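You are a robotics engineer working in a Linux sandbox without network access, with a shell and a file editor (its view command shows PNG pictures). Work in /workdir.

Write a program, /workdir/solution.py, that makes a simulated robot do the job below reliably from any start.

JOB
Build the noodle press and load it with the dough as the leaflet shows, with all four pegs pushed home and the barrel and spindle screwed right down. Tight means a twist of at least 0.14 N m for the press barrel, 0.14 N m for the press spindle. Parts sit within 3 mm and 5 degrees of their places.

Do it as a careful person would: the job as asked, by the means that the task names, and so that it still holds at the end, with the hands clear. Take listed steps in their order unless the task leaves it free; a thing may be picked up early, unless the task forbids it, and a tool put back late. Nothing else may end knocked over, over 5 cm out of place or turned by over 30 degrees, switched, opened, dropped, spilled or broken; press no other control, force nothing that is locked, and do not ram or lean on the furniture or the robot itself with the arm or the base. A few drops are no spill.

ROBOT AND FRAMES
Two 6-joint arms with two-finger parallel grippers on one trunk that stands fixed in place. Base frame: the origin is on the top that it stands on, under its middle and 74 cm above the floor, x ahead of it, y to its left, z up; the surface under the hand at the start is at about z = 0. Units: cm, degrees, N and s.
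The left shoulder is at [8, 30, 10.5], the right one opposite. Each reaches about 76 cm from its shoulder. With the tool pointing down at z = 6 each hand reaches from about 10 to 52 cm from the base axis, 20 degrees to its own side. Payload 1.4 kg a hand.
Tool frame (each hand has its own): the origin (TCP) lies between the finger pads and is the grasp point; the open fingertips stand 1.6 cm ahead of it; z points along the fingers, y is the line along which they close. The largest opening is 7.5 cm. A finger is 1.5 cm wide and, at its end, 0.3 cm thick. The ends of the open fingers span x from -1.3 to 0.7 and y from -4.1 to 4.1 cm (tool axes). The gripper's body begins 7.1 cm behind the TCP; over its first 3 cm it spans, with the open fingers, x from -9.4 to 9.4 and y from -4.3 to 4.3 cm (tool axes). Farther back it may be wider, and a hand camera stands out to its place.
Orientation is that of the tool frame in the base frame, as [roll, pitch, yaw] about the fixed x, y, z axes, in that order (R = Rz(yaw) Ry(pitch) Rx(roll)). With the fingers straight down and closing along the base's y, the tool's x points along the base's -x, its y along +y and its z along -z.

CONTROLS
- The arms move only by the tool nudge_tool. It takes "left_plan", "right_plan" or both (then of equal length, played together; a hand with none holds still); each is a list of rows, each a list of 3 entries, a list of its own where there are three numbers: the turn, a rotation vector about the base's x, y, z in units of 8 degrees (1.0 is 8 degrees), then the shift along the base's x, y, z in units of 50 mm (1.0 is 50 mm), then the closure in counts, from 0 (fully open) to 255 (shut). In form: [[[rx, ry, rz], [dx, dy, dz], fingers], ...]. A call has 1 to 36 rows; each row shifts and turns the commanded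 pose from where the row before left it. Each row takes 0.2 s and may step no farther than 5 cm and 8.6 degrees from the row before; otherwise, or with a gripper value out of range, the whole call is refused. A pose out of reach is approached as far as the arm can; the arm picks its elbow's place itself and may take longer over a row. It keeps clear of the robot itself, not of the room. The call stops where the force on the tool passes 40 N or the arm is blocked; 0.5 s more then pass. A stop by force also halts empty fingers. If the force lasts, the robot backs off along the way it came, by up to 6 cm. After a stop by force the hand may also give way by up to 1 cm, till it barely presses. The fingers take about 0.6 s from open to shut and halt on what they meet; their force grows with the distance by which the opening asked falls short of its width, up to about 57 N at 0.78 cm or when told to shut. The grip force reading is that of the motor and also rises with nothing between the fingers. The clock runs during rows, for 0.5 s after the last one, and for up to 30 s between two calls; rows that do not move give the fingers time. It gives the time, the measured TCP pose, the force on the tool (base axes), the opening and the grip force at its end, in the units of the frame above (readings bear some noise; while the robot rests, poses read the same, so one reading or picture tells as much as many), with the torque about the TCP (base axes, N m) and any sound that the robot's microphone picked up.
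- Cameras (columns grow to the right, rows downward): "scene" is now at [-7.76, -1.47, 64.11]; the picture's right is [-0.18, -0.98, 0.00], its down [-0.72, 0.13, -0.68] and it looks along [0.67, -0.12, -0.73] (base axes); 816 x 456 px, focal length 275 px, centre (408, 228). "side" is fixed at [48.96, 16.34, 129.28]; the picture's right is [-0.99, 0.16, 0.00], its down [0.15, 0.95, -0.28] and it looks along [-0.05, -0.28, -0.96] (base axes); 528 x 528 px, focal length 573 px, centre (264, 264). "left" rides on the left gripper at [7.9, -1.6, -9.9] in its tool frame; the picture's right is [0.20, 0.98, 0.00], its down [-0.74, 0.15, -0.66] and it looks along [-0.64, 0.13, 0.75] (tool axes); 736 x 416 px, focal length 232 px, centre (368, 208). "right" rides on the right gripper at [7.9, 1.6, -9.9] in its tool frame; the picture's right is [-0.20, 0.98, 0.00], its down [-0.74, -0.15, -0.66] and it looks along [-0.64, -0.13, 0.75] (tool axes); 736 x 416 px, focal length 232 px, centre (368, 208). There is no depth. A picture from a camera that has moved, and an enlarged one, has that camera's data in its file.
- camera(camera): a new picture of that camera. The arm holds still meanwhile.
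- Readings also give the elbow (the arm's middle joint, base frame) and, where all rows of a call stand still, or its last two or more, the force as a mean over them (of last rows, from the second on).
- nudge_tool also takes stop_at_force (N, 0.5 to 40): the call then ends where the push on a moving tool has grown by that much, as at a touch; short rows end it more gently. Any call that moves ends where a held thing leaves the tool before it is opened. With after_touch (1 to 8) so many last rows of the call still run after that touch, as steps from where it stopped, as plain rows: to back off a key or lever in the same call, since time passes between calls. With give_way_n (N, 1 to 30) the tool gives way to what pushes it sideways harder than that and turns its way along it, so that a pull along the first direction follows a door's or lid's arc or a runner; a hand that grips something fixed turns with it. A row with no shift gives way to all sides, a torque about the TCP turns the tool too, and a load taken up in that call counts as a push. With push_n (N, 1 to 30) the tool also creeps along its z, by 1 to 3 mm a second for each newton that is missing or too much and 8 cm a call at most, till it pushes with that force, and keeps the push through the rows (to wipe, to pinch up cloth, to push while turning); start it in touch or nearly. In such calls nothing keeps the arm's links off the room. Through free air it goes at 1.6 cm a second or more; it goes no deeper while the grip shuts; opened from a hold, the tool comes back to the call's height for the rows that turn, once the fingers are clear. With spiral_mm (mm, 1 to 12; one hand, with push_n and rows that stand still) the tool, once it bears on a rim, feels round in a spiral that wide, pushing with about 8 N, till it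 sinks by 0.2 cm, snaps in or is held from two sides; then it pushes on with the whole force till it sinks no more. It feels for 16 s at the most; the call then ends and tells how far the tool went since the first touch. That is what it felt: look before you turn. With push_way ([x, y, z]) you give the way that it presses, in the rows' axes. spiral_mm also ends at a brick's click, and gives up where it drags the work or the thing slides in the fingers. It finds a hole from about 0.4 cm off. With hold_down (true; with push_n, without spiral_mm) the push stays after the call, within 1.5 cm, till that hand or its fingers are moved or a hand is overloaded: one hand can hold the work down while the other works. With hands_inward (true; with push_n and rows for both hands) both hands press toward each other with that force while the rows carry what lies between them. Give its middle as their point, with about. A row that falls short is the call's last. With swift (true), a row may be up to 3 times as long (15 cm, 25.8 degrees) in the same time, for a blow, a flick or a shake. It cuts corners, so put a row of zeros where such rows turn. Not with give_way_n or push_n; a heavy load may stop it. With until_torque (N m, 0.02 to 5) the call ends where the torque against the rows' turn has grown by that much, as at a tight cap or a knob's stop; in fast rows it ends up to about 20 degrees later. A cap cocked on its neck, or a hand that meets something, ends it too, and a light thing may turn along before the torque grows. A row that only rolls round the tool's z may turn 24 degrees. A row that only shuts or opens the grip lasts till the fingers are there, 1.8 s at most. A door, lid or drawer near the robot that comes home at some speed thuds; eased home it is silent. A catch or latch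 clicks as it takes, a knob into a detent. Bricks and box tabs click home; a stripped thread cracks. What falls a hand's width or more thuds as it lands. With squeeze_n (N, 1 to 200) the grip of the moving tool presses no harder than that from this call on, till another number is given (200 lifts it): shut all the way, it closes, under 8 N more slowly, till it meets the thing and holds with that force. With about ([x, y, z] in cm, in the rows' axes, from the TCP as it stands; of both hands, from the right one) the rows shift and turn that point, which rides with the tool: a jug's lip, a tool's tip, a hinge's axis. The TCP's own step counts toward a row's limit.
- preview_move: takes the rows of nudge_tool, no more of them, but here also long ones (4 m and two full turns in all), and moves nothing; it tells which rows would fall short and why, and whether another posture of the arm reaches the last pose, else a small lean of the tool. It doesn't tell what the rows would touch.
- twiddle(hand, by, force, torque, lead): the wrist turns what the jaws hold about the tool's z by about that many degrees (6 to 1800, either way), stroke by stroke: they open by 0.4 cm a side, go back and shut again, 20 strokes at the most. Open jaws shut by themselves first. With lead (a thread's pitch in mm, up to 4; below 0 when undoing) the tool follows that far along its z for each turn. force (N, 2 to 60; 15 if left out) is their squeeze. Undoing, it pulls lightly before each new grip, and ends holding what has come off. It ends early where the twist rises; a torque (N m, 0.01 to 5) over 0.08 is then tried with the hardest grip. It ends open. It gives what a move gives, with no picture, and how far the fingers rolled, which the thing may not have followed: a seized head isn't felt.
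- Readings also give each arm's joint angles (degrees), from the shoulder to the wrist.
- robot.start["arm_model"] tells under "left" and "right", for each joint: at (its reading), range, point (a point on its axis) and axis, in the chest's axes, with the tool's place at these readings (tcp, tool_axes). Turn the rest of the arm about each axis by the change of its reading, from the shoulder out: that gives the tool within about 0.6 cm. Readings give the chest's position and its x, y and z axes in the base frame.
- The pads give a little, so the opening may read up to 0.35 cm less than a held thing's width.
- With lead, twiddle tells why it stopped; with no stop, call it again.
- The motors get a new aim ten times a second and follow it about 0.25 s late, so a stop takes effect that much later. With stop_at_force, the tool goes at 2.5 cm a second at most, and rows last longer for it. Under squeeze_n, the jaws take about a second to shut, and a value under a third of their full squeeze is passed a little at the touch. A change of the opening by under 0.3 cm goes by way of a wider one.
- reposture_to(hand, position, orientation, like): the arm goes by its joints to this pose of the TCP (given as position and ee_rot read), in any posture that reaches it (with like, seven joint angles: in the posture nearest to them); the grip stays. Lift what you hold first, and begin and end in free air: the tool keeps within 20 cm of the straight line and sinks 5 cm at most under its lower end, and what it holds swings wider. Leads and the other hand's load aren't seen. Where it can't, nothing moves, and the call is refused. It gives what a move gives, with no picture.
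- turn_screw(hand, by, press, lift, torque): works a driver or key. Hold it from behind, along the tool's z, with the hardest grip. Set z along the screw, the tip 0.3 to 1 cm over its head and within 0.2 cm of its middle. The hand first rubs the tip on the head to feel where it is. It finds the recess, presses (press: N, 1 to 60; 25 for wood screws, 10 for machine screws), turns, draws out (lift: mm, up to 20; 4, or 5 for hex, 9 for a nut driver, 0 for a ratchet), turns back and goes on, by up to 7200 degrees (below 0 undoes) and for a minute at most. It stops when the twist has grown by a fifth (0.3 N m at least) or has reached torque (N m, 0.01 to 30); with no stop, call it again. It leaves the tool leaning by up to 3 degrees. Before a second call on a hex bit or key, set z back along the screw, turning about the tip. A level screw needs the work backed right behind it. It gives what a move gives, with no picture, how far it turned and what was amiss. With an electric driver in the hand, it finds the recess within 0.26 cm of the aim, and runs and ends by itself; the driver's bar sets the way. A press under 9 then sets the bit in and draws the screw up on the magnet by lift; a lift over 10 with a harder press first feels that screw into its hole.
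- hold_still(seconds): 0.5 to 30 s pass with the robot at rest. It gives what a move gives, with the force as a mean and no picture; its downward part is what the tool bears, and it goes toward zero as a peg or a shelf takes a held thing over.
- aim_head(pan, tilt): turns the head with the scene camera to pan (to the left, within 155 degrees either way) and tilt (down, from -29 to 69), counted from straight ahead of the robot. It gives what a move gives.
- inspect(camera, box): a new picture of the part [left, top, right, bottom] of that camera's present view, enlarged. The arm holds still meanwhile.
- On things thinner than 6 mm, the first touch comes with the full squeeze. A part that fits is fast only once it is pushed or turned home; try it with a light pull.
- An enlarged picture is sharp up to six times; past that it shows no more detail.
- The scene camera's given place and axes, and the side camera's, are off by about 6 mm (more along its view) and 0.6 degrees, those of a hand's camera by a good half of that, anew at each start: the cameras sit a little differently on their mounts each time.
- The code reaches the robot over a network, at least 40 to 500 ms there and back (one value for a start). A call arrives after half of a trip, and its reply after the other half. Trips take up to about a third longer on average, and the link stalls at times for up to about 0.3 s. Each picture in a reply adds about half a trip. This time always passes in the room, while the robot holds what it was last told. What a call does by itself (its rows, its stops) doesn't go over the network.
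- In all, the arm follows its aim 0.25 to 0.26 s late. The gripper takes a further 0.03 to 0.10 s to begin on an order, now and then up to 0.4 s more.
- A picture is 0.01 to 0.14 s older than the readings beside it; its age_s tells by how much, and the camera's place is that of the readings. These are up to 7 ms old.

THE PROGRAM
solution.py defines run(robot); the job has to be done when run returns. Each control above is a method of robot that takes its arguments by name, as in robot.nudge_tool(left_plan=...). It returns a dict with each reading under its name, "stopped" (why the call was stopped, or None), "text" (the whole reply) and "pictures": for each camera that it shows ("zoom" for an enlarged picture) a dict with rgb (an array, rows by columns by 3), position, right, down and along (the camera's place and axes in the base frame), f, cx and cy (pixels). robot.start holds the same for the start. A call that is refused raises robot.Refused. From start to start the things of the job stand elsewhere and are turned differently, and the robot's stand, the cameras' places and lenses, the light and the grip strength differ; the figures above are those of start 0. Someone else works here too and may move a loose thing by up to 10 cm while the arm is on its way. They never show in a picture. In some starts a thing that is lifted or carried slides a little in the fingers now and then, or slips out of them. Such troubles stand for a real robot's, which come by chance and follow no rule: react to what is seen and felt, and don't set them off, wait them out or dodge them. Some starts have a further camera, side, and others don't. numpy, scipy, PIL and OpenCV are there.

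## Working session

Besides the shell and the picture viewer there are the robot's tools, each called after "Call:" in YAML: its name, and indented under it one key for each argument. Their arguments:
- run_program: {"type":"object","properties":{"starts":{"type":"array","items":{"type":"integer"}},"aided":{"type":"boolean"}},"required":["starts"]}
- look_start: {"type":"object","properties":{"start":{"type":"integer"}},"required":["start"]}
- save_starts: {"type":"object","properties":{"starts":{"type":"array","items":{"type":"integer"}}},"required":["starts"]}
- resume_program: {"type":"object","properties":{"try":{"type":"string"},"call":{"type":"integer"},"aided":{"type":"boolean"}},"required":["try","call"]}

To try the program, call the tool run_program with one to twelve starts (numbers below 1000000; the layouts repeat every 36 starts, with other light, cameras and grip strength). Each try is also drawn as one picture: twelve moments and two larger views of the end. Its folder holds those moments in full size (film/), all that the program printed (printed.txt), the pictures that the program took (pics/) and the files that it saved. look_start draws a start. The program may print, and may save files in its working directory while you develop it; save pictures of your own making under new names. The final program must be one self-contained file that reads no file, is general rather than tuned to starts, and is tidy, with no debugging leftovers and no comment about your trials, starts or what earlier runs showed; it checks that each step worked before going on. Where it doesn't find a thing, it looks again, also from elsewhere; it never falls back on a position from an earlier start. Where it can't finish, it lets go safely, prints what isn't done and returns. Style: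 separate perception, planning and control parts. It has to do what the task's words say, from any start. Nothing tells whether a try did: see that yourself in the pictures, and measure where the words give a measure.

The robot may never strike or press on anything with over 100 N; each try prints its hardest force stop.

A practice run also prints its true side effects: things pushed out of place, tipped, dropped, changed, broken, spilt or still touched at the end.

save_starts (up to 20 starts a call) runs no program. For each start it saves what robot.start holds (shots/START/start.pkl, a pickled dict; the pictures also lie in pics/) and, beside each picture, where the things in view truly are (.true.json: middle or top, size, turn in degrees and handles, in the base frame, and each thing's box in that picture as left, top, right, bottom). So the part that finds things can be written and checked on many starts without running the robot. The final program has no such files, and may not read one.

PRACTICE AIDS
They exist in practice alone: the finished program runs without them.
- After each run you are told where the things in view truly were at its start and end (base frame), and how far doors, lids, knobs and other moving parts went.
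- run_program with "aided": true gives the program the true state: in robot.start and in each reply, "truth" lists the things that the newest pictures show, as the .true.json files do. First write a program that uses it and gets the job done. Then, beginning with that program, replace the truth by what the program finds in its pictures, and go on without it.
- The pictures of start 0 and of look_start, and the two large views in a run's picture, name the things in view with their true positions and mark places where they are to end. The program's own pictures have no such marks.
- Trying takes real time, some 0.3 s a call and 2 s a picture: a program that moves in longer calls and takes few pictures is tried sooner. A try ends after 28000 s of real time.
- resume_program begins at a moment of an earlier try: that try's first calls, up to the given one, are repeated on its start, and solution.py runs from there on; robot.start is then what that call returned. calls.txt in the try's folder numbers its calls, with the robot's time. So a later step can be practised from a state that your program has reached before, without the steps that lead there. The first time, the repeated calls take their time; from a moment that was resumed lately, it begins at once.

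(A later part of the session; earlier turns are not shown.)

```bash
cd /workdir; cat src/80_job.py
```

```text
# ======================================================================
# Control: building the press
# ======================================================================

class Fitting:
    """A held part on its way into a seat; distances count from the seat, along the entry."""

    def __init__(self, arm, press, seat, hold):
        self.arm, self.press, self.seat, self.part = arm, press, seat, arm.held
        self.place = shift(-seat.offset(seat.drop)) @ inverse(press.T) @ hold.part
        self.back = inverse(hold.tool) @ hold.back
        self.standoff = seat.travel + STANDOFF

    @property
    def entry(self):
        return self.press.T[:3, :3] @ self.seat.entry

    def part_at(self, distance):
        return self.press.T @ shift(self.seat.offset(distance)) @ self.place

    def tool_at(self, distance):
        return self.part_at(distance) @ inverse(self.part.T)

    def distance(self):
        return ((self.arm.tool @ self.part.T)[:3, 3] - self.part_at(0)[:3, 3]) @ self.entry

    def nose(self, distance):
        """The corners of the part's leading end."""
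        corners = self.part.shape.vertices()
        depth = corners @ self.place[:3, :3].T @ self.seat.entry
        return apply(self.part_at(distance), corners[depth < depth.min() + 2.9])

    def focus(self):
        """Points round the spot where part and press meet."""
        return np.r_[self.nose(self.standoff), self.nose(self.standoff - 3)]


class Screwing:
    """A threaded part on the press and the hand that turns it; headings count in the base's frame."""

    def __init__(self, world, seat, turning):
        self.world, self.seat, self.arm, self.grip = world, seat, turning.arm, turning.grip
        self.first, self.last = turning.heading, turning.heading - turning.span
        self.middle = turning.heading - turning.span / 2
        self.opening = opening_for(self.grip.width, 0.6)

    @property
    def place(self):
        return self.world.seated[self.seat]

    def height(self):
        return self.place[2, 3] - self.seat.pose[2, 3]

    def tool_at(self, heading):
        return self.world.one(BASE).T @ shift(self.place[:3, 3]) @ rot_z(heading) @ self.grip.pose

    def heading(self):
        fingers = (inverse(self.world.one(BASE).T) @ self.arm.tool)[:3, 2]
        return self.middle + wrap(azimuth(fingers) - self.middle)

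    def arc_to(self, heading):
        return self.tool_at(np.linspace(self.heading(), heading, 12)[1:])

    def start(self):
        """The heading at which the next stroke begins, and how wide the part is between the fingers there."""
        if self.seat.kind is not SPINDLE:
            return self.first, self.grip.width
        bar = yaw_of(self.place)
        knob = self.first - max(0.0, (self.first - bar + 12) % 180 - 24)
        ends = self.first - max(0.0, (self.first - bar + 96) % 180 - 6)
        return max((knob, 3.0), (ends, self.grip.width))

    def note_turn(self, degrees):
        sunk = min(PITCH * degrees / 360, max(self.height(), 0))
        self.world.set_seat(self.seat, shift(-sunk * UP) @ self.place @ rot_z(-degrees))


class Builder(Hands):
    """The skills that put the parts together."""
    SNUG, TIGHT = 0.18, 0.2      # N m: where a stroke stops, and what counts as tight for all the reading's error
    PEG_HOME = 3.25              # a peg's head and its post together are no wider than this

    @property
    def press(self):
        return self.world.one(BASE)

    def carry_base(self, move):
        """Carries the base level and just over the table, since its ring gives little to hold."""
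        arm, base, way = move.arm, move.part, move.put
        start = base.T
        self.pick(arm, base, move.take)
        tools = way @ inverse(start) @ move.take.part @ inverse(base.T)
        arm.trace(shift(HOVER * UP) @ tools, 0.25)
        arm.slide(shift(0.6 * UP) @ tools[-1], 0.15)
        arm.slide(shift(-0.1 * UP) @ tools[-1], 0.1, False)
        self.release(arm, shift(BACK_OFF * UP) @ tools[-1], FINGER_GAP)
        base.T = way[-1]
        self.world.things.append(base)
        if not self.eyes.look(arm, base):
            raise Mishap('the base is not where it was set down', base)

    def place_base(self):
        """Brings the base to the site, where both arms reach round it."""
        if not self.press:
            raise Mishap('the base is not found')
        for _ in range(12):
            way = self.planner.way_for_base()
            move, turn = distance_between(way[0], way[-1])
            arrived = move < 1.5 and turn < 6
            obstacles = self.planner.in_the_way(way[:1] if arrived else way)
            if obstacles:
                self.make(self.planner.move_off_site(obstacles[0]))
            elif arrived:
                self.planner.site, self.planner.reserved = self.press.T, self.press.T[None]
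                return
            else:
                self.carry_base(self.planner.move_along(way))
        raise Mishap('the base does not get to its site')

    def take_for(self, seat):
        """Takes a part so that it can go into this seat; gives the arm that holds it."""
        for _ in range(6):
            try:
                move = self.planner.move_to_seat(seat)
            except Stuck:
                for part in self.world.all(seat.kind):
                    self.examine(part)
                move = self.planner.move_to_seat(seat)
            self.make(move)
            if move.arm.held:
                return move.arm
        raise Mishap('the %s was not got into the hand' % seat.name)

    def line_up(self, fitting):
        """Looks and corrects till the part waits right before its seat; fails if it has slid in the fingers."""
        arm, seat, grip = fitting.arm, fitting.seat, fitting.arm.grip
        for again in range(4):
            before = self.press.centre
            if not (self.eyes.look_from_head(arm, fitting.focus()) if arm.grip.blind
                    else self.eyes.look(arm, self.press, fitting.focus())):
                raise Mishap('the %s and its place are not both in sight' % seat.name)
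            if again and length(self.press.centre - before) > 0.7:
                raise Mishap('the press shifts as the %s comes near' % seat.name)
            if arm.grip is not grip:
                return False
            if arm.off(fitting.tool_at(fitting.distance())) < 0.35:
                break
            arm.settle(fitting.tool_at(fitting.standoff), 0.25)
        arm.settle(fitting.tool_at(seat.travel + 0.45), 0.11, 4)
        return True

    def wiggle(self, fitting, distance):
        """Circles and rocks the part a little while it is pushed toward a distance."""
        across, nose = unit(np.cross(fitting.entry, self.press.T[:3, 1])), fitting.nose(distance)
        rock = min(3.0, 40 / length(np.ptp(nose, axis=0)))
        tools = []
        for angle in range(0, 721, 30):
            swell = np.sin(angle / 4 * RAD)
            aside, axis = apply(turned_about((0, 0, 0), fitting.entry, np.array([angle, -angle])), [across])[:, 0]
            tools.append(shift(0.6 * swell * aside) @ turned_about(nose.mean(0), axis, rock * min(2 * swell, 1)))
        fitting.arm.trace(np.array(tools) @ fitting.tool_at(distance), 0.15, False)

    def push_in(self, fitting):
        """Brings the part from the standoff to where it is let go; tells whether it got there."""
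        arm, seat = fitting.arm, fitting.seat
        step, beyond = (0.5, 0.0) if seat.kind is PEG else (3.0, 0.3)
        snug = 0.13 if seat.kind is DIE else seat.slack
        stops = [*np.arange(seat.travel - 1, seat.drop + 0.2 * step, -step), seat.drop - beyond]
        for stop in stops:
            arm.slide(fitting.tool_at(stop), 0.12 if stop in (stops[0], stops[-1]) else 0.25, False)
            if fitting.distance() > max(stop + 0.35, seat.drop + snug):
                self.wiggle(fitting, max(stop - 0.3, fitting.distance() - 1.0))
                arm.slide(fitting.tool_at(stop), 0.12, False)
            if fitting.distance() > max(stop + 0.35, seat.drop + seat.slack):
                return False
        lag = fitting.distance() - seat.drop
        if seat.kind is PEG and lag > 0.12:
            arm.slide(fitting.tool_at(seat.drop - lag), 0.12, False)
        return True

    def lower_dough(self, fitting):
        """Lowers the dough into the barrel's mouth; tells whether it still hangs straight in its light grip."""
        arm, grip, drop = fitting.arm, fitting.arm.grip, fitting.seat.drop
        arm.slide(fitting.tool_at(drop), 0.12, False)
        if arm.off(fitting.tool_at(drop)) > 0.3:
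            arm.shake_loose()
        return self.eyes.look(arm, None, fitting.nose(drop)) and arm.grip is grip and fitting.distance() < drop + 0.6

    def insert(self, arm, seat):
        """Brings the held part into its seat, and keeps hold of it."""
        grip = fitting = None
        for _ in range(4):
            if arm.grip is not grip:
                grip = arm.grip
                hold, = self.planner.at_seat(arm, seat, [grip])
                if np.isinf(hold.cost):
                    raise Mishap('the %s cannot be fitted as it is held' % seat.name)
                fitting = Fitting(arm, self.press, seat, hold)
                self.travel(arm, arm.model.solve(fitting.tool_at(fitting.standoff)))
            if self.line_up(fitting):
                if self.lower_dough(fitting) if seat.kind is DOUGH else self.push_in(fitting):
                    return fitting
                arm.slide(fitting.tool_at(fitting.standoff), 0.25)
        raise Mishap('the %s does not go in' % seat.name)

    def let_go(self, fitting):
        arm, seat = fitting.arm, fitting.seat
        tool = fitting.tool_at(max(fitting.distance(), seat.drop))
        arm.slide(tool, 0.15, False)
        self.release(arm, tool @ fitting.back, 0.5)

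    def start_thread(self, fitting):
        """Gives a threaded part its first turn, as far as the arm can go in this grip."""
        arm, tool = fitting.arm, fitting.tool_at(fitting.distance() - 0.2)
        tools = turned_about(fitting.part_at(0)[:3, 3], UP, -np.arange(0, 61, 5.0)) @ tool
        room = Room(arm.model, self.planner.bodies(arm), [(fitting.part.shape, fitting.part_at(fitting.seat.drop))])
        costs = sum(room.cost(tools[1:] @ end, opening_for(arm.grip.width, 0.5)) for end in (ORIGIN, fitting.back))
        count = np.isfinite(np.cumsum(costs)).sum()
        if count > 2:
            arm.trace(tools[:count - 1], 0.5, False)
            fitting.place = fitting.place @ rot_z(-5.0 * (count - 2))

    def push_home(self, seat):
        """Pinches a peg's head and its post together, so that no force is left over to shift the press."""
        arm, hold = self.planner.pinch_for(seat)
        tool, back = (inverse(self.press.T) @ T for T in (hold.tool, hold.back))
        self.travel(arm, arm.model.solve(hold.back), OPEN)
        focus = apply(hold.part @ shift(np.outer((-2.5, 0), (1, 0, 0))), PEG.skin).reshape(-1, 3)
        if not self.eyes.look(arm, self.press, focus):
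            raise Mishap('the %s is not in sight' % seat.name)
        tool, back = self.press.T @ tool, self.press.T @ back
        inward = -self.press.T[:3, :3] @ seat.entry
        arm.settle(moved(tool, 0.5 * step_between(tool, back)), 0.2, 2)
        arm.settle(tool, 0.15, 2)
        arm.slide(shift(0.6 * inward) @ tool, 0.15, False)
        arm.shut(25)
        arm.shut(45)
        width = arm.opening
        arm.open(OPEN)
        arm.slide(tool, 0.3)
        arm.slide(back)
        if not self.PEG_HOME - 0.6 < width < self.PEG_HOME:
            raise Mishap('the %s is not home' % seat.name)
        self.world.set_seat(seat, seat.pose)

    def follow_thread(self, arm, seat):
        """Looks how far a threaded part has turned and sunk."""
        doubts = [spread((1, 1, 0.01), (0.15, 0.15, 0.2)), spread((2, 2, 0.01), (0.3, 0.3, 0.5))]
        T = self.eyes.look_at_seat(arm, seat, self.world.seated[seat], doubts)
        if T is None:
            raise Mishap('the %s is not seen on its thread' % seat.name)
        self.world.set_seat(seat, level(T))

    def stroke(self, screwing, squeeze):
        """Turns the part till the hand's range ends or the part resists; gives the twist that it then bears."""
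        arm, start = screwing.arm, screwing.heading()
        arm.shut(squeeze)
        try:
            arm.trace(screwing.arc_to(screwing.last), 0.8 if screwing.height() > 0.2 else 0.5, False,
                      until_torque=self.SNUG)
        except Mishap as stop:
            if 'torque' not in str(stop):
                raise
            arm.trace(screwing.arc_to(screwing.heading() - 5), 0.2, False)
        twist, turn = arm.torque[2], start - screwing.heading()
        arm.open(screwing.opening)
        screwing.note_turn(turn)
        return twist - arm.torque[2]

    def screw_down(self, seat):
        """Turns a part stroke by stroke till it is right down and tight."""
        screwing = Screwing(self.world, seat, self.planner.turning_for(seat))
        arm, firmness, tight = screwing.arm, 1.0, 0
        self.travel(arm, arm.model.solve(screwing.tool_at(screwing.middle) @ shift(0, 0, -BACK_OFF)), screwing.opening)
        self.follow_thread(arm, seat)
        arm.slide(screwing.tool_at(screwing.middle))
        try:
            for count in range(45):
                arm.trace(screwing.arc_to(screwing.start()[0]), 0.9)
                if seat.kind is SPINDLE or count % 3 == 0 or tight:
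                    self.follow_thread(arm, seat)
                heading, width = screwing.start()
                if abs(heading - screwing.heading()) > 4:
                    arm.trace(screwing.arc_to(heading), 0.9)
                if arm.off(screwing.tool_at(heading)) > 0.3:
                    arm.settle(screwing.tool_at(heading), 0.25, 2)
                twist = self.stroke(screwing, firmness * 80 / width)
                tight = tight + 1 if twist > self.TIGHT else 0
                if tight == 2:
                    break
                if not tight and twist > 0.1 and screwing.height() < 0.15:
                    firmness = min(1.25 * firmness, 2.0)
        finally:
            arm.open(screwing.opening)
            arm.trace(screwing.arc_to(screwing.middle), 0.9)
            arm.slide(arm.tool @ shift(0, 0, -BACK_OFF))
        self.follow_thread(arm, seat)
        if tight < 2 or screwing.height() > 0.25:
            raise Mishap('the %s is not right down and tight' % seat.name)

    def check_seat(self, arm, seat, place):
        """Looks at a seat. A part that sits right there counts as fitted, one that sits wrong as loose."""
        if seat.kind is DOUGH:
            self.park(arm)
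            found = place if self.eyes.dough_in_barrel() else None
        else:
            doubts = [spread(2, 0.2), spread(5, 0.6), spread(8, 1.0)]
            if seat.kind is POST:
                doubts = [spread((0.7, 0.7, 0.5), (0.1, 0.1, rise)) for rise in (0.2, 0.8)]
            found = self.eyes.look_at_seat(arm, seat, place, doubts)
        self.world.set_seat(seat, None)
        if found is not None and seat.holds(found):
            along = seat.distance(found) * (seat.kind is PEG or seat.kind in TURNING_GRIPS)
            turn = yaw_of(found) * (seat.kind is SPINDLE)
            self.world.set_seat(seat, shift(along * seat.entry) @ seat.pose @ rot_z(turn))
        elif found is not None:
            self.world.things.append(Thing(seat.kind, self.press.T @ found))

    def visit_seat(self, seat):
        """Checks a seat with an empty hand."""
        arm, hold = self.planner.view_of(seat)
        if seat.kind is not DOUGH:
            self.travel(arm, arm.model.solve(hold.back), opening_for(hold.grip.width))
        expected = shift(seat.offset(seat.drop * (seat.kind is not DOUGH))) @ seat.pose
        self.check_seat(arm, seat, self.world.seated.get(seat, expected))

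    def fit_part(self, seat):
        arm = self.take_for(seat)
        fitting = self.insert(arm, seat)
        if seat.kind in TURNING_GRIPS:
            self.start_thread(fitting)
        distance = {PEG: fitting.distance(), DOUGH: 0.0}.get(seat.kind, seat.drop)
        place = shift(distance * seat.entry) @ fitting.place
        self.let_go(fitting)
        self.world.set_seat(seat, place)
        self.check_seat(arm, seat, place)
        if seat not in self.world.seated:
            raise Mishap('the %s does not sit right' % seat.name)

    def do_step(self, seat):
        if seat not in self.world.seated:
            self.fit_part(seat)
        if seat.kind is PEG:
            self.push_home(seat)
        if seat.kind in TURNING_GRIPS:
            self.screw_down(seat)


class Job(Builder):
    """The leaflet's steps in their order."""
    TRIES = 9
    TROUBLES = Mishap, Stuck, np.linalg.LinAlgError

    def __init__(self, robot):
        super().__init__(robot)
        self.steps_left = list(LEAFLET_ORDER)

    def insist(self, step, seat=None):
        """Does a step; after a mishap it takes stock and tries again."""
        self.planner.shunned, trouble = [], None
        for _ in range(self.TRIES):
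            try:
                if trouble:
                    self.take_stock(seat, getattr(trouble, 'suspect', None))
                return step(seat) if seat else step()
            except self.TROUBLES as error:
                trouble = error
                self.report(error)
        raise Stuck(str(trouble))

    @staticmethod
    def report(trouble):
        print('Taking stock: %s.' % trouble)

    def take_stock(self, seat, suspect):
        """Gets both hands empty and out of the way, and looks where everything is."""
        self.clear_hands()
        if suspect in self.world.things:
            self.world.distrust(suspect)
        spots = self.eyes.review_table()
        if not self.press:
            self.search(*spots)
        if seat and self.press and (seat in self.world.seated or seat.kind in self.world.missing()):
            self.visit_seat(seat)
            if self.world.missing():
                self.clear_hands()
                spots = self.eyes.review_table()
        self.search(*spots)
        if not self.press:
            raise Mishap('the base is not found')

    def survey_table(self):
        """Maps the table from the head; gives the spots on it, and which of them are hidden."""
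        self.fold_arms()
        for pan, tilt in ((0, 55), (8, 48), (-8, 62)):
            self.robot.aim_head(pan=pan, tilt=tilt)
            spots = self.eyes.map_table()
            if len(self.world.trays()) == 2:
                return spots
        raise Stuck('the trays are not found')

    def get_ready(self):
        spots = self.survey_table()
        self.insist(self.calibrate_arms)
        self.insist(lambda: self.search(*spots))
        self.insist(self.planner.choose_site)

    def build(self):
        self.get_ready()
        self.insist(self.place_base)
        self.assemble()

    def assemble(self):
        while self.steps_left:
            self.insist(self.do_step, self.steps_left[0])
            del self.steps_left[0]

    def withdraw(self):
        """Sets down what is held and takes both hands away."""
        for _ in range(3):
            try:
                return self.clear_hands()
            except self.TROUBLES as error:
                self.report(error)
        print('The hands could not be taken clear.')
```

```bash
cd /workdir; cat src/40_eyes.py
```

```text
# ======================================================================
# Perception: looking with the robot's cameras
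# ======================================================================

def camera_pose(picture):
    T = shift(picture['position'])
    T[:3, :3] = Rotation.from_matrix(np.c_[picture['right'], picture['down'], picture['along']]).as_matrix()
    return T


def stitch(wide, tiles, zoom):
    """One large picture from a wide one and enlarged parts of it."""
    size = tuple(np.round(np.array(wide['rgb'].shape[1::-1]) * zoom).astype(int))
    rgb = cv2.resize(wide['rgb'], size, interpolation=cv2.INTER_CUBIC)
    cx, cy, f = wide['cx'] * zoom, wide['cy'] * zoom, wide['f'] * zoom
    for tile in tiles:
        k = tile['f'] / f
        M = np.array([[k, 0, tile['cx'] - 0.5 - k * (cx - 0.5)], [0, k, tile['cy'] - 0.5 - k * (cy - 0.5)]])
        cv2.warpAffine(tile['rgb'], M, size, rgb, cv2.INTER_LINEAR | cv2.WARP_INVERSE_MAP, cv2.BORDER_TRANSPARENT)
    return {'rgb': rgb, 'f': f, 'cx': cx, 'cy': cy}


class Eyes:
    """Keeps the world and the arms' models up to date with what the cameras show."""
    SEEN, HELD = 0.45, 0.3      # how well a view has to bear out a thing on the table, and one in the hand
    NEAR = 30.0      # a hand's camera finds things up to so far away

    def __init__(self, robot, world, arms):
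        self.robot, self.world, self.arms = robot, world, arms
        self.scene = None      # the scene camera; the head stays where it is, so its pose is learnt once
        self.lenses = {camera: View(picture, None) for camera, picture in robot.start['pictures'].items()}

    def picture(self, camera):
        return self.robot.camera(camera=camera)['pictures'][camera]

    def enlarged(self, camera, view, low, high):
        """An enlarged picture that takes in these corners (pixels) of a camera's view."""
        size = view.size * np.clip(np.max((high - low) / view.size), 0.17, 1.0)
        corner = np.clip((low + high - size) / 2, 0, view.size - size)
        box = [int(round(value)) for value in np.r_[corner, corner + size]]
        return self.robot.inspect(camera=camera, box=box)['pictures']['zoom']

    def arm_covers(self, without=None):
        covers = [(arm_shape(arm.model, arm.q), ORIGIN, 0.4) for arm in self.arms if arm is not without]
        return covers + [(ARM_FEET, ORIGIN, 0.3)]

    def survey(self, area=TABLE):
        """A sharp view of an area of the table by the scene camera."""
        wide = self.picture('scene')
        self.scene = self.scene or Estimate(camera_pose(wide))
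        view = self.lenses['scene'] = View(wide, self.scene)
        pixels = view.project(np.r_[grid(*area, 2.0), [(52, np.clip(y, *area[:, 1]), 26) for y in (0, 60)]])
        low, high = np.clip([pixels.min(0), pixels.max(0)], 0, view.size)
        zoom = 8 / 3
        tile = view.size / zoom
        xs, ys = (np.linspace(a, max(a, b - t), int(np.ceil((b - a) / t))) for a, b, t in zip(low, high, tile))
        tiles = [self.enlarged('scene', view, np.array(corner), corner + tile) for corner in itertools.product(xs, ys)]
        return View(stitch(wide, tiles, zoom), self.scene, self.arm_covers())

    def sights(self, view, estimates):
        """A sight for each thing whose middle is in view; estimates maps things to their poses."""
        pairs = [(thing.shape, estimate) for thing, estimate in estimates.items()]
        sights = {}
        for thing, estimate in estimates.items():
            points = apply(estimate.T, thing.shape.vertices())
            if np.any(view.inside(view.project(points), -150) & (view.local(points)[:, 2] > 3)):
                sights[thing] = Sight(view, thing.shape, estimate, [pair for pair in pairs if pair[1] is not estimate])
        return sights

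    def map_table(self):
        """Finds trays and parts afresh, and settles the scene camera's pose by all of them together."""
        self.scene, self.world.things = None, []
        view = self.survey()
        finder = Finder(view, self.world)
        finder.find_trays()
        finder.find(KIT)
        for thing in self.world.things:
            thing.cov = resting_spread(self.world, thing, 2, 8)
        self.scene.cov = spread(0.3, 0.3)
        fit(list(self.sights(view, {thing: thing for thing in self.world.things}).values()))
        for estimate in self.world.things + [self.scene]:
            estimate.cov = None
        self.world.rack_posts()
        return self.blind_spots(finder)

    def review_table(self):
        """Looks the table over anew; gives the spots on it that the scene camera doesn't show."""
        finder = Finder(self.survey(), self.world)
        finder.review()
        finder.find(self.world.missing())
        self.world.rack_posts()
        return self.blind_spots(finder)

    def blind_spots(self, finder):
        spots = grid(*TABLE, 2.5) + UP
        spots = spots[self.world.over_table(spots, 1.5) & (Obstacles(self.world.bodies()).gap(spots[:, None]) > 0.5)]
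        return spots, ~finder.shows(spots)

    def search_near(self, arm):
        """Looks for the missing parts with a hand's camera."""
        views = self.hand_views(arm)
        self.place_camera(arm, views)
        eye = views[0].eye[:2]
        area = np.clip([eye - self.NEAR, eye + self.NEAR], *TABLE)
        Finder(views[0], self.world).find(self.world.missing(), area)

    def near_sight(self, arm, q, spots):
        """Which spots a hand's camera would show from close by, with the arm in a posture."""
        camera = Estimate(arm.model.tool(q) @ arm.model.mount)
        covers = [(shape, T, 0.0) for shape, T in self.world.bodies()] + [(hand_shape(OPEN), arm.model.tool(q), 0.5)]
        view = self.lenses[arm.side].seen_from(camera, covers)
        view.riders = []
        shown = (view.inside(view.project(spots), 30) & (view.local(spots)[:, 2] > 3)
                 & (np.linalg.norm(spots[:, :2] - view.eye[:2], axis=1) < self.NEAR - 3))
        shown[shown] = ~view.covered(spots[shown])
        return shown

    def calibrate_fingers(self, arm):
        """Learns how the hand camera sits from its picture of the open fingers."""
        mount = Estimate(arm.model.mount, spread(0.3, 0.3))
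        sight = Sight(View(self.picture(arm.side), mount), finger_outline(), Estimate(ORIGIN))
        align([sight], mount)
        quality, = fit([sight], (0.3, 0.15, 0.1), {mount: arm.model.mount})
        if quality > self.SEEN:
            arm.model.mount = mount.T
        return quality > self.SEEN

    def hand_views(self, arm, focus=None):
        """The hand camera's view, and an enlarged one of the points of focus."""
        camera, back = arm.model.camera(arm.q), inverse(arm.model.mount)
        riders = [(hand_shape(arm.opening), back, 0.12)]
        views = [View(self.picture(arm.side), camera, self.arm_covers(arm), riders)]
        self.lenses[arm.side] = views[0]
        if focus is not None:
            pixels = views[0].project(focus)
            picture = self.enlarged(arm.side, views[0], pixels.min(0) - 25, pixels.max(0) + 25)
            views.append(View(picture, camera, views[0].covers, riders))
        return views

    def measure_held(self, arm, views):
        """Corrects where the held part sits in the hand; gives how well the views show it."""
        held, to_tool = arm.held, inverse(arm.tool)
        covers = [(thing.shape, to_tool @ thing.T, 0.1) for thing in self.world.things]
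        sights = [Sight(view.seen_from(Estimate(arm.model.mount), covers), held.shape, held) for view in views]
        firm = (0.8, 0.4, 0.8)      # a part seen end-on hardly shows its lean, so that is trusted till it has slipped
        doubts = [spread(firm, (0.15, 0.06, 0.15)), spread(firm, (0.8, 0.1, 0.8)), spread((3, 12, 5), (0.7, 0.15, 0.7))]
        if held.kind.give:      # its squashed outline says little about its distance
            axis = np.r_[0, 0, 0, held.T[:3, 2]]
            doubts = [spread(0.5, 0.02) + np.outer(axis, axis) * slide ** 2 for slide in (0.15, 0.5)] + doubts[2:]
        held.T = arm.taken
        quality = locate(sights, held, doubts, (0.35, 0.18, 0.09), 0.5 if held.kind.give else 0.62)
        if quality < self.HELD:
            held.T = arm.taken
        if np.any(np.greater(distance_between(arm.taken, held.T), (0.45, 2))):
            arm.taken = held.T
        if np.any(np.greater(distance_between(inverse(arm.grip.pose), held.T), (0.8, 7))):
            arm.grip = arm.grip._replace(pose=inverse(held.T))
        for view in views:
            view.riders.append((held.shape, inverse(arm.model.mount) @ held.T, 0.1))
        return quality

    def place_camera(self, arm, views, loose=()):
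        """Fits the hand camera to the known things, and teaches the arm's model; loose things don't count."""
        camera = views[0].camera
        start, doubt = camera.T, camera.cov
        for press in filter(self.world.is_press, self.world.things):
            press.T = level(shift(-press.T[2, 3] * UP) @ press.T)
        best = None
        for wide in (False, True):
            estimates = {thing: Estimate(thing.T, resting_spread(self.world, thing, 0.2, 0.7))
                         for thing in self.world.things}
            for thing in loose:
                if thing and (wide or not self.world.is_press(thing)):
                    estimates[thing].cov = resting_spread(self.world, thing, 1.0, 8)
            by_view = [self.sights(view, estimates) for view in views]
            camera.T, camera.cov = start, 4 * doubt
            if wide:
                align(list(by_view[0].values()), camera)
            camera.cov = doubt
            sights = [sight for sights in by_view for sight in sights.values()]
            fit(sights, (0.5, 0.25, 0.1), {camera: start})
            weight = sum(sight.weights.sum() for sight in sights)
            quality = sum(sight.weights @ sight.support for sight in sights) / (weight + 10)
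            if best is None or quality > best[0]:
                best = quality, camera.T, camera.cov, estimates, by_view
            if quality > 0.62:
                break
        quality, camera.T, camera.cov, estimates, by_view = best
        if quality > 0.35:
            arm.model.learn(arm.q, camera)
        else:
            camera.T = start
        camera.cov = None
        return quality, estimates

    def measure(self, thing, views, doubts):
        """Corrects a thing's pose if the views show it; gives how well they do."""
        estimate = Estimate(thing.T)
        others = [(other.shape, other) for other in self.world.things if other is not thing]
        sights = [Sight(view, thing.shape, estimate, others) for view in views]
        quality = locate(sights, estimate, doubts, (0.4, 0.2, 0.09), 0.66)
        if thing.kind is SPINDLE:
            quality = find_bar(sights, estimate)
        if quality > self.SEEN:
            thing.T = estimate.T
            if not thing.upright():
                self.world.set_on_floor(thing, views[0].eye - thing.centre)
        return quality

    def identify(self, thing, views, least):
        """Tries all the ways in which a small part may lie about here; gives how well the best of them fits."""
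        finder, best = Finder(views[0], self.world, SHADED_COLOURS), (least, thing.T)
        self.world.things.remove(thing)
        for rest in thing.kind.rests:
            for T in finder.guesses(thing.kind, rest, thing.centre[:2] + [[-2.5], [2.5]])[:2]:
                trial = Thing(thing.kind, T)
                if finder.rate(trial, self.world.things) > self.SEEN and not finder.clashes(trial):
                    quality = self.measure(trial, views, [resting_spread(self.world, trial, 0.4, 8)] * 2) - 0.08
                    best = max(best, (quality, trial.T), key=lambda pair: pair[0])
        self.world.things.append(thing)
        quality, thing.T = best
        return quality

    def look(self, arm, thing=None, focus=None):
        """Looks with a hand's camera; tells whether it shows the held part, and the thing if one is given."""
        views = self.hand_views(arm, focus)
        if arm.held and self.measure_held(arm, views) < self.HELD:
            return False
        edge_on = thing and thing.kind is POST and thing.upright()
        quality, estimates = self.place_camera(arm, views, [] if edge_on else [thing])
        if not thing:
            return bool(arm.held) or quality > self.SEEN
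        before, thing.T = thing.T, estimates[thing].T
        if edge_on:
            for tray in self.world.all(FRAME_TRAY):
                thing.T = racked(thing.T, estimates[tray].T)
            doubts = [edge_on_spread(thing.T, move) for move in (0.25, 0.8)]
        else:
            near = (0.2, 0.8) if self.world.is_press(thing) else (0.4, 3)
            doubts = [resting_spread(self.world, thing, *size) for size in (near, (0.8, min(15, 80 / thing.kind.bulk)))]
        quality = self.measure(thing, views, doubts)
        if quality < 0.68 and thing.kind.bulk < 12:
            quality = self.identify(thing, views, quality)
        if quality <= self.SEEN:
            thing.T = before
        return quality > self.SEEN

    def head_view(self, focus):
        """An enlarged view of some points by the scene camera, whose pose may be corrected by what it shows."""
        wide = self.lenses['scene']
        pixels = wide.project(focus)
        picture = self.enlarged('scene', wide, pixels.min(0) - 15, pixels.max(0) + 15)
        return View(picture, Estimate(self.scene.T, spread(0.2, 0.3)), self.arm_covers())

    def look_from_head(self, arm, focus):
        """Measures the held part against the press with the scene camera; tells whether it shows both."""
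        if self.measure_held(arm, self.hand_views(arm)) < self.HELD:
            return False
        press, view = self.world.one(BASE), self.head_view(focus)
        head, hand = view.camera, arm.model.camera(arm.q)
        load = Shape().joined(arm.held.shape, inverse(arm.model.mount) @ arm.held.T)
        sights = [Sight(view, press.shape, press, [(load, hand)]), Sight(view, load, hand, [(press.shape, press)])]
        expected = {head: head.T, hand: hand.T}
        align(sights[:1], head, 400)
        align(sights[1:], hand, 400)
        seen = min(fit(sights, (0.4, 0.2, 0.1), expected)) > self.SEEN
        if seen:
            arm.model.learn(arm.q, hand)
        return seen

    def look_at_seat(self, arm, seat, place, doubts):
        """Measures a part that is expected at a place in the base's frame; gives its pose there, or None."""
        press, taken = self.world.one(BASE), self.world.seated.get(seat)
        corners = apply(press.T @ place, seat.kind.shape.vertices())
        views = self.hand_views(arm, corners if seat.kind.bulk < 12 else None)
        self.world.set_seat(seat, place)
        self.place_camera(arm, views, [press])
        self.measure(press, views, [spread((0.15, 0.15, 0.8), (0.2, 0.2, 0.06)), spread((0.2, 0.2, 2), (0.5, 0.5, 0.1))])
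        self.world.set_seat(seat, None)
        part = Thing(seat.kind, press.T @ place)
        quality = self.measure(part, views, doubts)
        found = inverse(press.T) @ part.T
        if taken is None or not seat.holds(found):
            quality *= Finder(views[0], self.world).looks_like(part, Sight(views[0], None, None, [(press.shape, press)]))
        self.world.set_seat(seat, taken)
        return found if quality > self.SEEN and seat.distance(found) > -0.45 else None

    def dough_in_barrel(self):
        """Whether the scene camera shows the dough's white top down in the barrel."""
        press = self.world.one(BASE)
        view = self.head_view(apply(press.T, press.shape.vertices()))
        sights = [Sight(view, press.shape, press)]
        align(sights, view.camera, 400)
        fit(sights)
        eye = apply(inverse(press.T), view.eye)
        top = grid((-1.2, -1.2), (1.2, 1.2), 0.2) + PLUNGER_Z * UP
        mouth = top + (eye - top) * (BARREL_TOP - PLUNGER_Z) / (eye[2] - PLUNGER_Z)
        top = top[(np.hypot(*top[:, :2].T) < 1.3) & (np.hypot(*mouth[:, :2].T) < 1.7)]
        return Colours(view, SHADED_COLOURS).match('white', apply(press.T, top)[None]).mean() > 0.5
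```

```bash
cd /workdir; cat src/32_finder.py; cat src/28_world.py
```

```text
# ======================================================================
# Perception: finding things
# ======================================================================

# Mean and spread of log(red / green), log(green / blue) and log(green), against the grey of the table.
COLOURS = {'red wood': ((0.42, 0.33, -0.75), (0.075, 0.12, 0.65)),
           'pale wood': ((0.27, 0.50, -0.2), (0.055, 0.085, 0.6)),
           'tray wood': ((0.16, 0.29, -0.1), (0.04, 0.06, 0.5)),
           'dark wood': ((0.18, 0.09, -1.0), (0.07, 0.09, 0.4)),
           'brass': ((0.33, 1.25, -0.4), (0.16, 0.36, 0.9)),
           'white': ((0.02, 0.05, 0.5), (0.05, 0.09, 0.35)),
           'steel': ((0.0, -0.01, -0.3), (0.04, 0.05, 0.8))}
SHADED_COLOURS = dict(COLOURS, white=((0.02, 0.05, 0.0), (0.1, 0.2, 0.8)))      # the table passes for this white
TABLE = np.array([(-6, -74), (68, 68)])


def grid(low, high, step):
    xs, ys = (np.arange(a, b + step / 2, step) for a, b in zip(low, high))
    return np.stack(np.meshgrid(xs, ys, [0.0]), -1).reshape(-1, 3)


class Colours:
    """How well each pixel of a view matches each material, from 0 to 1."""

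    def __init__(self, view, colours):
        self.view, self.colours = view, colours
        self.logs = np.log(cv2.GaussianBlur(view.rgb, (0, 0), 0.8).astype(np.float32) + 4)
        table = grid((5, -55), (66, 55), 1.0)
        table = table[view.inside(view.project(table)) & (view.local(table)[:, 2] > 3)]
        table = table[~view.covered(table)]
        values = sample(self.logs, view.project(table)[None])[0] if len(table) > 200 else self.logs[::8, ::8]
        values = values.reshape(-1, 3)
        for tolerance in (0.3, 0.1):
            self.grey = np.median(values, 0) if tolerance < 0.2 else np.zeros(3)
            tint = np.ptp(values - self.grey, axis=1)
            values = values[tint <= max(tolerance, np.percentile(tint, 5))]
        self.grey = np.median(values, 0)

    def match(self, colour, points):
        """The match at the pixels of points, given as an array of shape (rows, columns, 3)."""
        pixels = self.view.project(points)
        cells = np.clip(np.round(pixels), 0, self.view.size - 1).astype(int)
        red, green, blue = np.moveaxis(self.logs[cells[..., 1], cells[..., 0]] - self.grey, -1, 0)
        mean, width = self.colours[colour]
        off = sum(((value - m) / w) ** 2 for value, m, w in zip((red - green, green - blue, green), mean, width))
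        return np.where(self.view.inside(pixels, 0), 1 / (1 + (off / 5) ** 3), 0.0)


def resting_spread(world, thing, move, turn):
    """How far a thing's pose may be off: it lies flat, unless it lies across a tray's rim."""
    corners = apply(thing.T, thing.shape.vertices())
    floors = world.floor_at(corners[corners[:, 2] < corners[:, 2].min() + 1.2])
    leans = thing.kind in KIT and (np.ptp(floors) > 0 or 4 < tilt_of(thing.T) < 170)
    tilt, rise = (5.0, 0.35) if leans else (0.15, 0.04)
    if thing.kind.period == 0 and abs(thing.T[2, 2]) > 0.9:
        turn = 0.01
    return spread((tilt, tilt, turn), (move, move, rise))


def edge_on_spread(T, move):
    """How far a post may be off; as it is gripped edge-on, a picture then tells little of its distance and turn."""
    axes = np.kron(np.eye(2), T[:3, :3])
    return axes @ spread((0.15, 0.15, 0.3), (move, 0.04, 0.04)) @ axes.T


class Finder:
    """Finds things in a view by their colours and edges."""

    def __init__(self, view, world, colours=COLOURS):
        self.view, self.world, self.colours = view, world, Colours(view, colours)

    def guesses(self, kind, rest, area):
        """The few poses in an area at which a thing that rests so looks most likely."""
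        view, size = self.view, np.ptp(apply(rest, kind.shape.vertices()), axis=0)
        step = float(np.clip(size[:2].min() / 8, 0.4, 0.7)) if kind in KIT else 1.0
        spots = grid(*area, step)
        leaflet = Obstacles([(LEAFLET, tray.T) for tray in self.world.all(FITTINGS_TRAY)])
        spots = spots[self.world.over_table(spots, 1.5) & (leaflet.gap(spots[:, None] + 3 * UP) > -0.8)]
        spots[:, 2] = self.world.floor_at(spots) * (kind in KIT)
        if kind.bulk < 12:
            spots = np.concatenate([spots] + [apply(T, grid((-11.5, -half), (11.5, half), step))
                                              for T, half in self.world.ledges()])
        middles = spots + UP * size[2] / 2
        around = grid((-1, -1), (1, 1), 1) * size[:2].min() * 0.3
        likely = (self.colours.match(kind.colour, middles[:, None] + around).mean(1) > 0.15)
        spots = spots[likely & (view.local(middles)[:, 2] > 4)]
        spots = spots[~view.covered(spots + UP * size[2] / 2)]
        if kind.period == 0 and abs(rest[2, 2]) > 0.9:
            sight_lines = spots - view.eye
            poses = shift(spots) @ rot_z(np.arctan2(sight_lines[:, 1], sight_lines[:, 0]) / RAD) @ rest
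        else:
            pace = min(15.0, 1.5 * step / (size[:2].max() / 2) / RAD)
            yaws = np.arange(0, kind.period if rest is ORIGIN else 360, pace) if kind in KIT else np.arange(-130, -50, pace)
            poses = (shift(spots)[:, None] @ rot_z(yaws) @ rest).reshape(-1, 4, 4)
        colour = np.concatenate([self.colours.match(kind.colour, apply(some, kind.core)).mean(1)
                                 for some in np.array_split(poses, len(poses) // 5000 + 1)])
        beside = spots[:, None] + UP * size[2] / 2 + 0.8 * kind.bulk * rot_z(np.arange(0, 360, 45))[:, :3, 0]
        beside = self.colours.match(kind.colour, beside).mean(1).repeat(len(poses) // max(len(spots), 1))
        chosen = np.argsort((kind.bulk < 12) * 0.5 * beside - colour)[:12000]
        chosen = chosen[colour[chosen] > 0.3]
        poses, score = poses[chosen], np.sqrt(colour[chosen])
        eyes = (inverse(poses) @ np.r_[view.eye, 1])[:, :3]
        _, groups = np.unique(np.round(unit(eyes) * 4) @ [1, 10, 100], return_inverse=True)
        for group in np.unique(groups):
            members = np.flatnonzero(groups == group)
            points, tangents, weights = kind.shape.visible_edges(eyes[members].mean(0), 90)
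            pixels = view.project(apply(poses[members], points))
            ahead = view.project(apply(poses[members], points + 0.1 * tangents))
            edges = view.edge_map(0.75 * step * view.pixels_per_cm(poses[members[0], :3, 3]))
            score[members] *= edges.at(pixels, ahead - pixels) @ weights / weights.sum()
        picks = []
        if kind is POST and rest is ORIGIN:
            picks = [tray.T @ slot for tray in self.world.all(FRAME_TRAY) for slot in RACK]
        while len(picks) < 2 + 2 * KIT.get(kind, 1) and len(score) and score.max() > 0.04:
            picks.append(poses[score.argmax()])
            near = np.linalg.norm(poses[:, :3, 3] - picks[-1][:3, 3], axis=1) < 3 * step
            score[near & (np.sum(poses[:, :3, :3] * picks[-1][:3, :3], (1, 2)) > 2)] = 0
        return picks

    def rate(self, thing, others):
        """Lays a thing on the view's edges, and tells how well the view bears it out, from 0 to 1."""
        sight = Sight(self.view, thing.shape, thing, [(other.shape, other) for other in others])
        doubt = resting_spread(self.world, thing, 0.5, min(25, 150 / thing.kind.bulk))
        quality = locate([sight], thing, [doubt, doubt], (0.35, 0.15))
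        if thing.kind is SPINDLE:
            quality = find_bar([sight], thing)
        if not thing.upright():
            self.world.set_on_floor(thing, self.view.eye - thing.centre)
        return quality * self.looks_like(thing, sight)

    def looks_like(self, thing, sight):
        """Near 1 if enough of the thing is in sight and has its colour."""
        core = apply(thing.T, thing.kind.core)
        seen = self.view.inside(self.view.project(core)) & ~sight.hidden(core)
        if seen.mean() < 0.3:
            return 0.0
        colour = self.colours.match(thing.kind.colour, core[seen]).mean()
        return float(min(1.0, 0.15 + 1.2 * colour) * min(1.0, 0.55 + 0.6 * seen.mean()))

    def shows(self, points, without=None):
        """Which points the view shows, for all that is known to stand in the way."""
        others = [(thing.shape, thing) for thing in self.world.things if thing is not without]
        hidden = Sight(self.view, None, None, others).hidden(points)
        return self.view.inside(self.view.project(points)) & (self.view.local(points)[:, 2] > 3) & ~hidden

    def review(self):
        """Forgets the parts that the view should show and doesn't, and follows those that have shifted."""
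        for thing in list(self.world.things):
            if self.shows(apply(thing.T, thing.kind.core), thing).mean() > (0.6 if thing.kind in KIT else 0.2):
                seen = copy.copy(thing)
                if self.rate(seen, [other for other in self.world.things if other is not thing]) < 0.42:
                    if thing.kind in KIT:
                        self.world.things.remove(thing)
                elif length(seen.centre - thing.centre) > 0.5:
                    thing.T = seen.T

    def find_trays(self):
        """Finds both trays, and from them how high and how level the camera truly is."""
        trays = [Thing(kind, T) for kind, ys in ((FRAME_TRAY, (5, 66)), (FITTINGS_TRAY, (-60, -5)))
                 for T in self.guesses(kind, ORIGIN, np.c_[(24, 50), ys])[:1]]
        for tray in trays:
            tray.cov = resting_spread(self.world, tray, 3, 8)
        self.view.camera.cov = spread(0.7, 0.7)
        qualities = fit([Sight(self.view, tray.shape, tray) for tray in trays], (1.2, 0.8, 0.5, 0.3, 0.15))
        self.view.camera.cov = None
        self.world.things += [Thing(tray.kind, tray.T) for tray, quality in zip(trays, qualities) if quality > 0.4]

    def find(self, wanted, area=TABLE):
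        """Adds to the world what it finds of the wanted kinds, up to so many of each."""
        wanted, added = dict(wanted), []
        for lying, good in ((False, 0.54), (True, 0.6)):
            found = []
            for kind in (kind for kind, count in wanted.items() if count > 0):
                for rest in kind.rests[1:] if lying else kind.rests[:1]:
                    found += [self.world.new_thing(kind, T) for T in self.guesses(kind, rest, area)]
            rated = [(self.rate(thing, self.world.things), thing) for thing in found]
            for score, thing in sorted(rated, key=lambda pair: -pair[0] - 0.004 * pair[1].kind.bulk):
                if score > good - 0.1 and wanted[thing.kind] > 0 and not self.clashes(thing):
                    if self.rate(thing, self.world.things) > good and not self.clashes(thing):
                        self.world.things.append(thing)
                        added.append(thing)
                        wanted[thing.kind] -= not self.world.doubts_about(thing)
        return added

    def clashes(self, thing):
        """Whether a thing would be off the table, inside another, or only another's picture."""
        core, eye = apply(thing.T, thing.kind.core), self.view.eye
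        holders = [tray for tray in self.world.all(FITTINGS_TRAY)
                   if thing.kind is SPINDLE and thing.upright() and length(apply(tray.T, SOCKET) - thing.T[:3, 3]) < 1.5]
        for shape, T in self.world.bodies(holders):
            if np.mean(Obstacles([(shape, T)]).gap(core[:, None]) < -0.1) > (0.3 if shape is LEAFLET else 0.15):
                return True
        behind = eye + 2 * (core - eye)
        for other in self.world.things:
            if other.kind.colour == thing.kind.colour or (thing.kind is DIE and other.kind in (BED, BEAM, BASE)):
                back = inverse(other.T)
                if other.shape.hides(apply(back, eye), apply(back, behind)).mean() > 0.6:
                    return True
        return False


class Estimate:
    """A pose with the covariance of its error; without one it counts as known."""

    def __init__(self, T, cov=None):
        self.T = T.copy()
        self.cov = cov


class Thing(Estimate):
    """A thing on the table. The base's shape grows as parts are added to it."""

    def __init__(self, kind, T):
        super().__init__(T)
        self.kind, self.shape = kind, kind.shape

    @property
    def centre(self):
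        return apply(self.T, self.kind.shape.middle())

    def bottom(self):
        return apply(self.T, self.shape.vertices())[:, 2].min()

    def upright(self):
        return tilt_of(self.T) < 20


def make_feet():
    shape = Shape()
    for y in (-30, 30):
        shape.block((2.3, y - 10.1, 0), (9.7, y + 10.1, 0.3))
        shape.lathe([(3.9, 0, 0), (3.9, 5, 0), (5.2, 7, 0), (5.2, 14, 0)], shift(6, y, 0))
    return shape


ARM_FEET = make_feet()
WALL = Shape().block((70, -150, -5), (90, 150, 100))
CAMERA_POLE = Shape().lathe([(6.2, 0, 0), (6.2, 10, 0), (4.0, 14, 0)])
CAMERA_POLE.lathe([(3.3, 0, 0), (3.3, 65, 0)], shift(0.5, 0, 10) @ rot_y(-11))
FIXTURES = ARM_FEET.joined(WALL, ORIGIN).joined(CAMERA_POLE, ORIGIN)
# The table's corners, and the room that the leaning leaflet takes, in the frame of the fittings tray.
TABLE_TOP = np.array([(-92.5, -42), (27.5, 36)])
LEAFLET = Shape().solid([(x, y, z) for x in (-24, 24) for y, z in ((18.3, 0), (31, 30), (45, 0), (45, 30))])


def racked(post, tray):
    """A post's pose, set right into the tray's block if it stands there."""
    for place in (tray @ RACK[:, None] @ POST.turns).reshape(-1, 4, 4):
        if np.all(np.less(distance_between(post, place), (2, 20))):
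            return place
    return post


class World:
    """What is known to be on the table; a part in a hand isn't among it."""

    def __init__(self):
        self.things = []
        self.seated = {}      # for each seat that is taken, its part's pose in the base's frame
        self.doubts = []      # small things that weren't there when a hand came for them

    def all(self, *kinds):
        return [thing for thing in self.things if thing.kind in kinds]

    def one(self, kind):
        return next(iter(self.all(kind)), None)

    def is_press(self, thing):
        return thing.kind is BASE and bool(self.seated)

    def set_seat(self, seat, T):
        """Makes a part one with the base, at this pose in its frame; None takes it off again."""
        self.seated[seat] = T
        self.seated = {seat: T for seat, T in self.seated.items() if T is not None}
        self.one(BASE).shape = self.press_shape()

    def press_shape(self, without=()):
        shape = BASE.shape
        for seat, T in self.seated.items():
            if seat not in without:
                shape = shape.joined(seat.kind.shape, T)
        return shape

    def new_thing(self, kind, T):
        thing = Thing(kind, T)
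        if kind is BASE:
            thing.shape = self.press_shape()
        return thing

    def distrust(self, thing):
        self.things.remove(thing)
        if thing.kind.bulk < 12:
            self.doubts.append(thing)

    def doubts_about(self, thing):
        """How often a hand has come in vain for such a thing at this place."""
        return sum(other.kind is thing.kind and length(other.centre - thing.centre) < 1.5 for other in self.doubts)

    def missing(self):
        """How many parts of each kind are neither surely on the table nor in the press."""
        known = [thing.kind for thing in self.things if not self.doubts_about(thing)] + [seat.kind for seat in self.seated]
        return {kind: count - known.count(kind) for kind, count in KIT.items() if count > known.count(kind)}

    def trays(self):
        return self.all(FRAME_TRAY, FITTINGS_TRAY)

    def rack_posts(self):
        for tray, post in itertools.product(self.all(FRAME_TRAY), self.all(POST)):
            post.T = racked(post.T, tray.T)

    def ledges(self):
        """The boards of the press that a part may fall on: the pose of each top face, and half its width."""
        boards = [(BASE_TOP, 5.5)] + [{BED: (BED_TOP, 2.8), BEAM: (BEAM_TOP, 2.1)}[seat.kind]
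                                      for seat in self.seated if seat.kind in (BED, BEAM)]
        return [(base.T @ shift(0, 0, z), half) for base in filter(self.is_press, self.things) for z, half in boards]

    def over_table(self, points, margin):
        """Which points lie over the table top, at least so far from its edges."""
        over = np.ones(np.shape(points)[:-1], bool)
        for tray in self.all(FITTINGS_TRAY):
            local = apply(inverse(tray.T), points)[..., :2]
            over &= np.all((local > TABLE_TOP[0] + margin) & (local < TABLE_TOP[1] - margin), -1)
        return over

    def floor_at(self, points, inset=0.0):
        """The height of the surface under points; the trays count as smaller by inset."""
        floor = np.zeros(np.shape(points)[:-1])
        for tray in self.trays():
            local = np.abs(apply(inverse(tray.T), points)) + inset
            floor = np.where((local[..., 0] < 12.8) & (local[..., 1] < 16.8), TRAY_FLOOR, floor)
        return floor

    def set_on_floor(self, thing, way):
        """Slides a thing that is near the floor along a way till it just touches."""
        corners = apply(thing.T, thing.shape.vertices())
        height = np.min(corners[:, 2] - self.floor_at(corners, 0.8))
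        if height < 1.5:
            thing.T = shift(-height * way / way[2]) @ thing.T

    def bodies(self, without=()):
        """Shape and pose of all that stands in an arm's way, without some things or the parts in some seats."""
        bodies = [(self.press_shape(without) if thing.kind is BASE else thing.shape, thing.T)
                  for thing in self.things if thing not in without]
        return bodies + [(LEAFLET, tray.T) for tray in self.all(FITTINGS_TRAY)] + [(FIXTURES, ORIGIN)]
```

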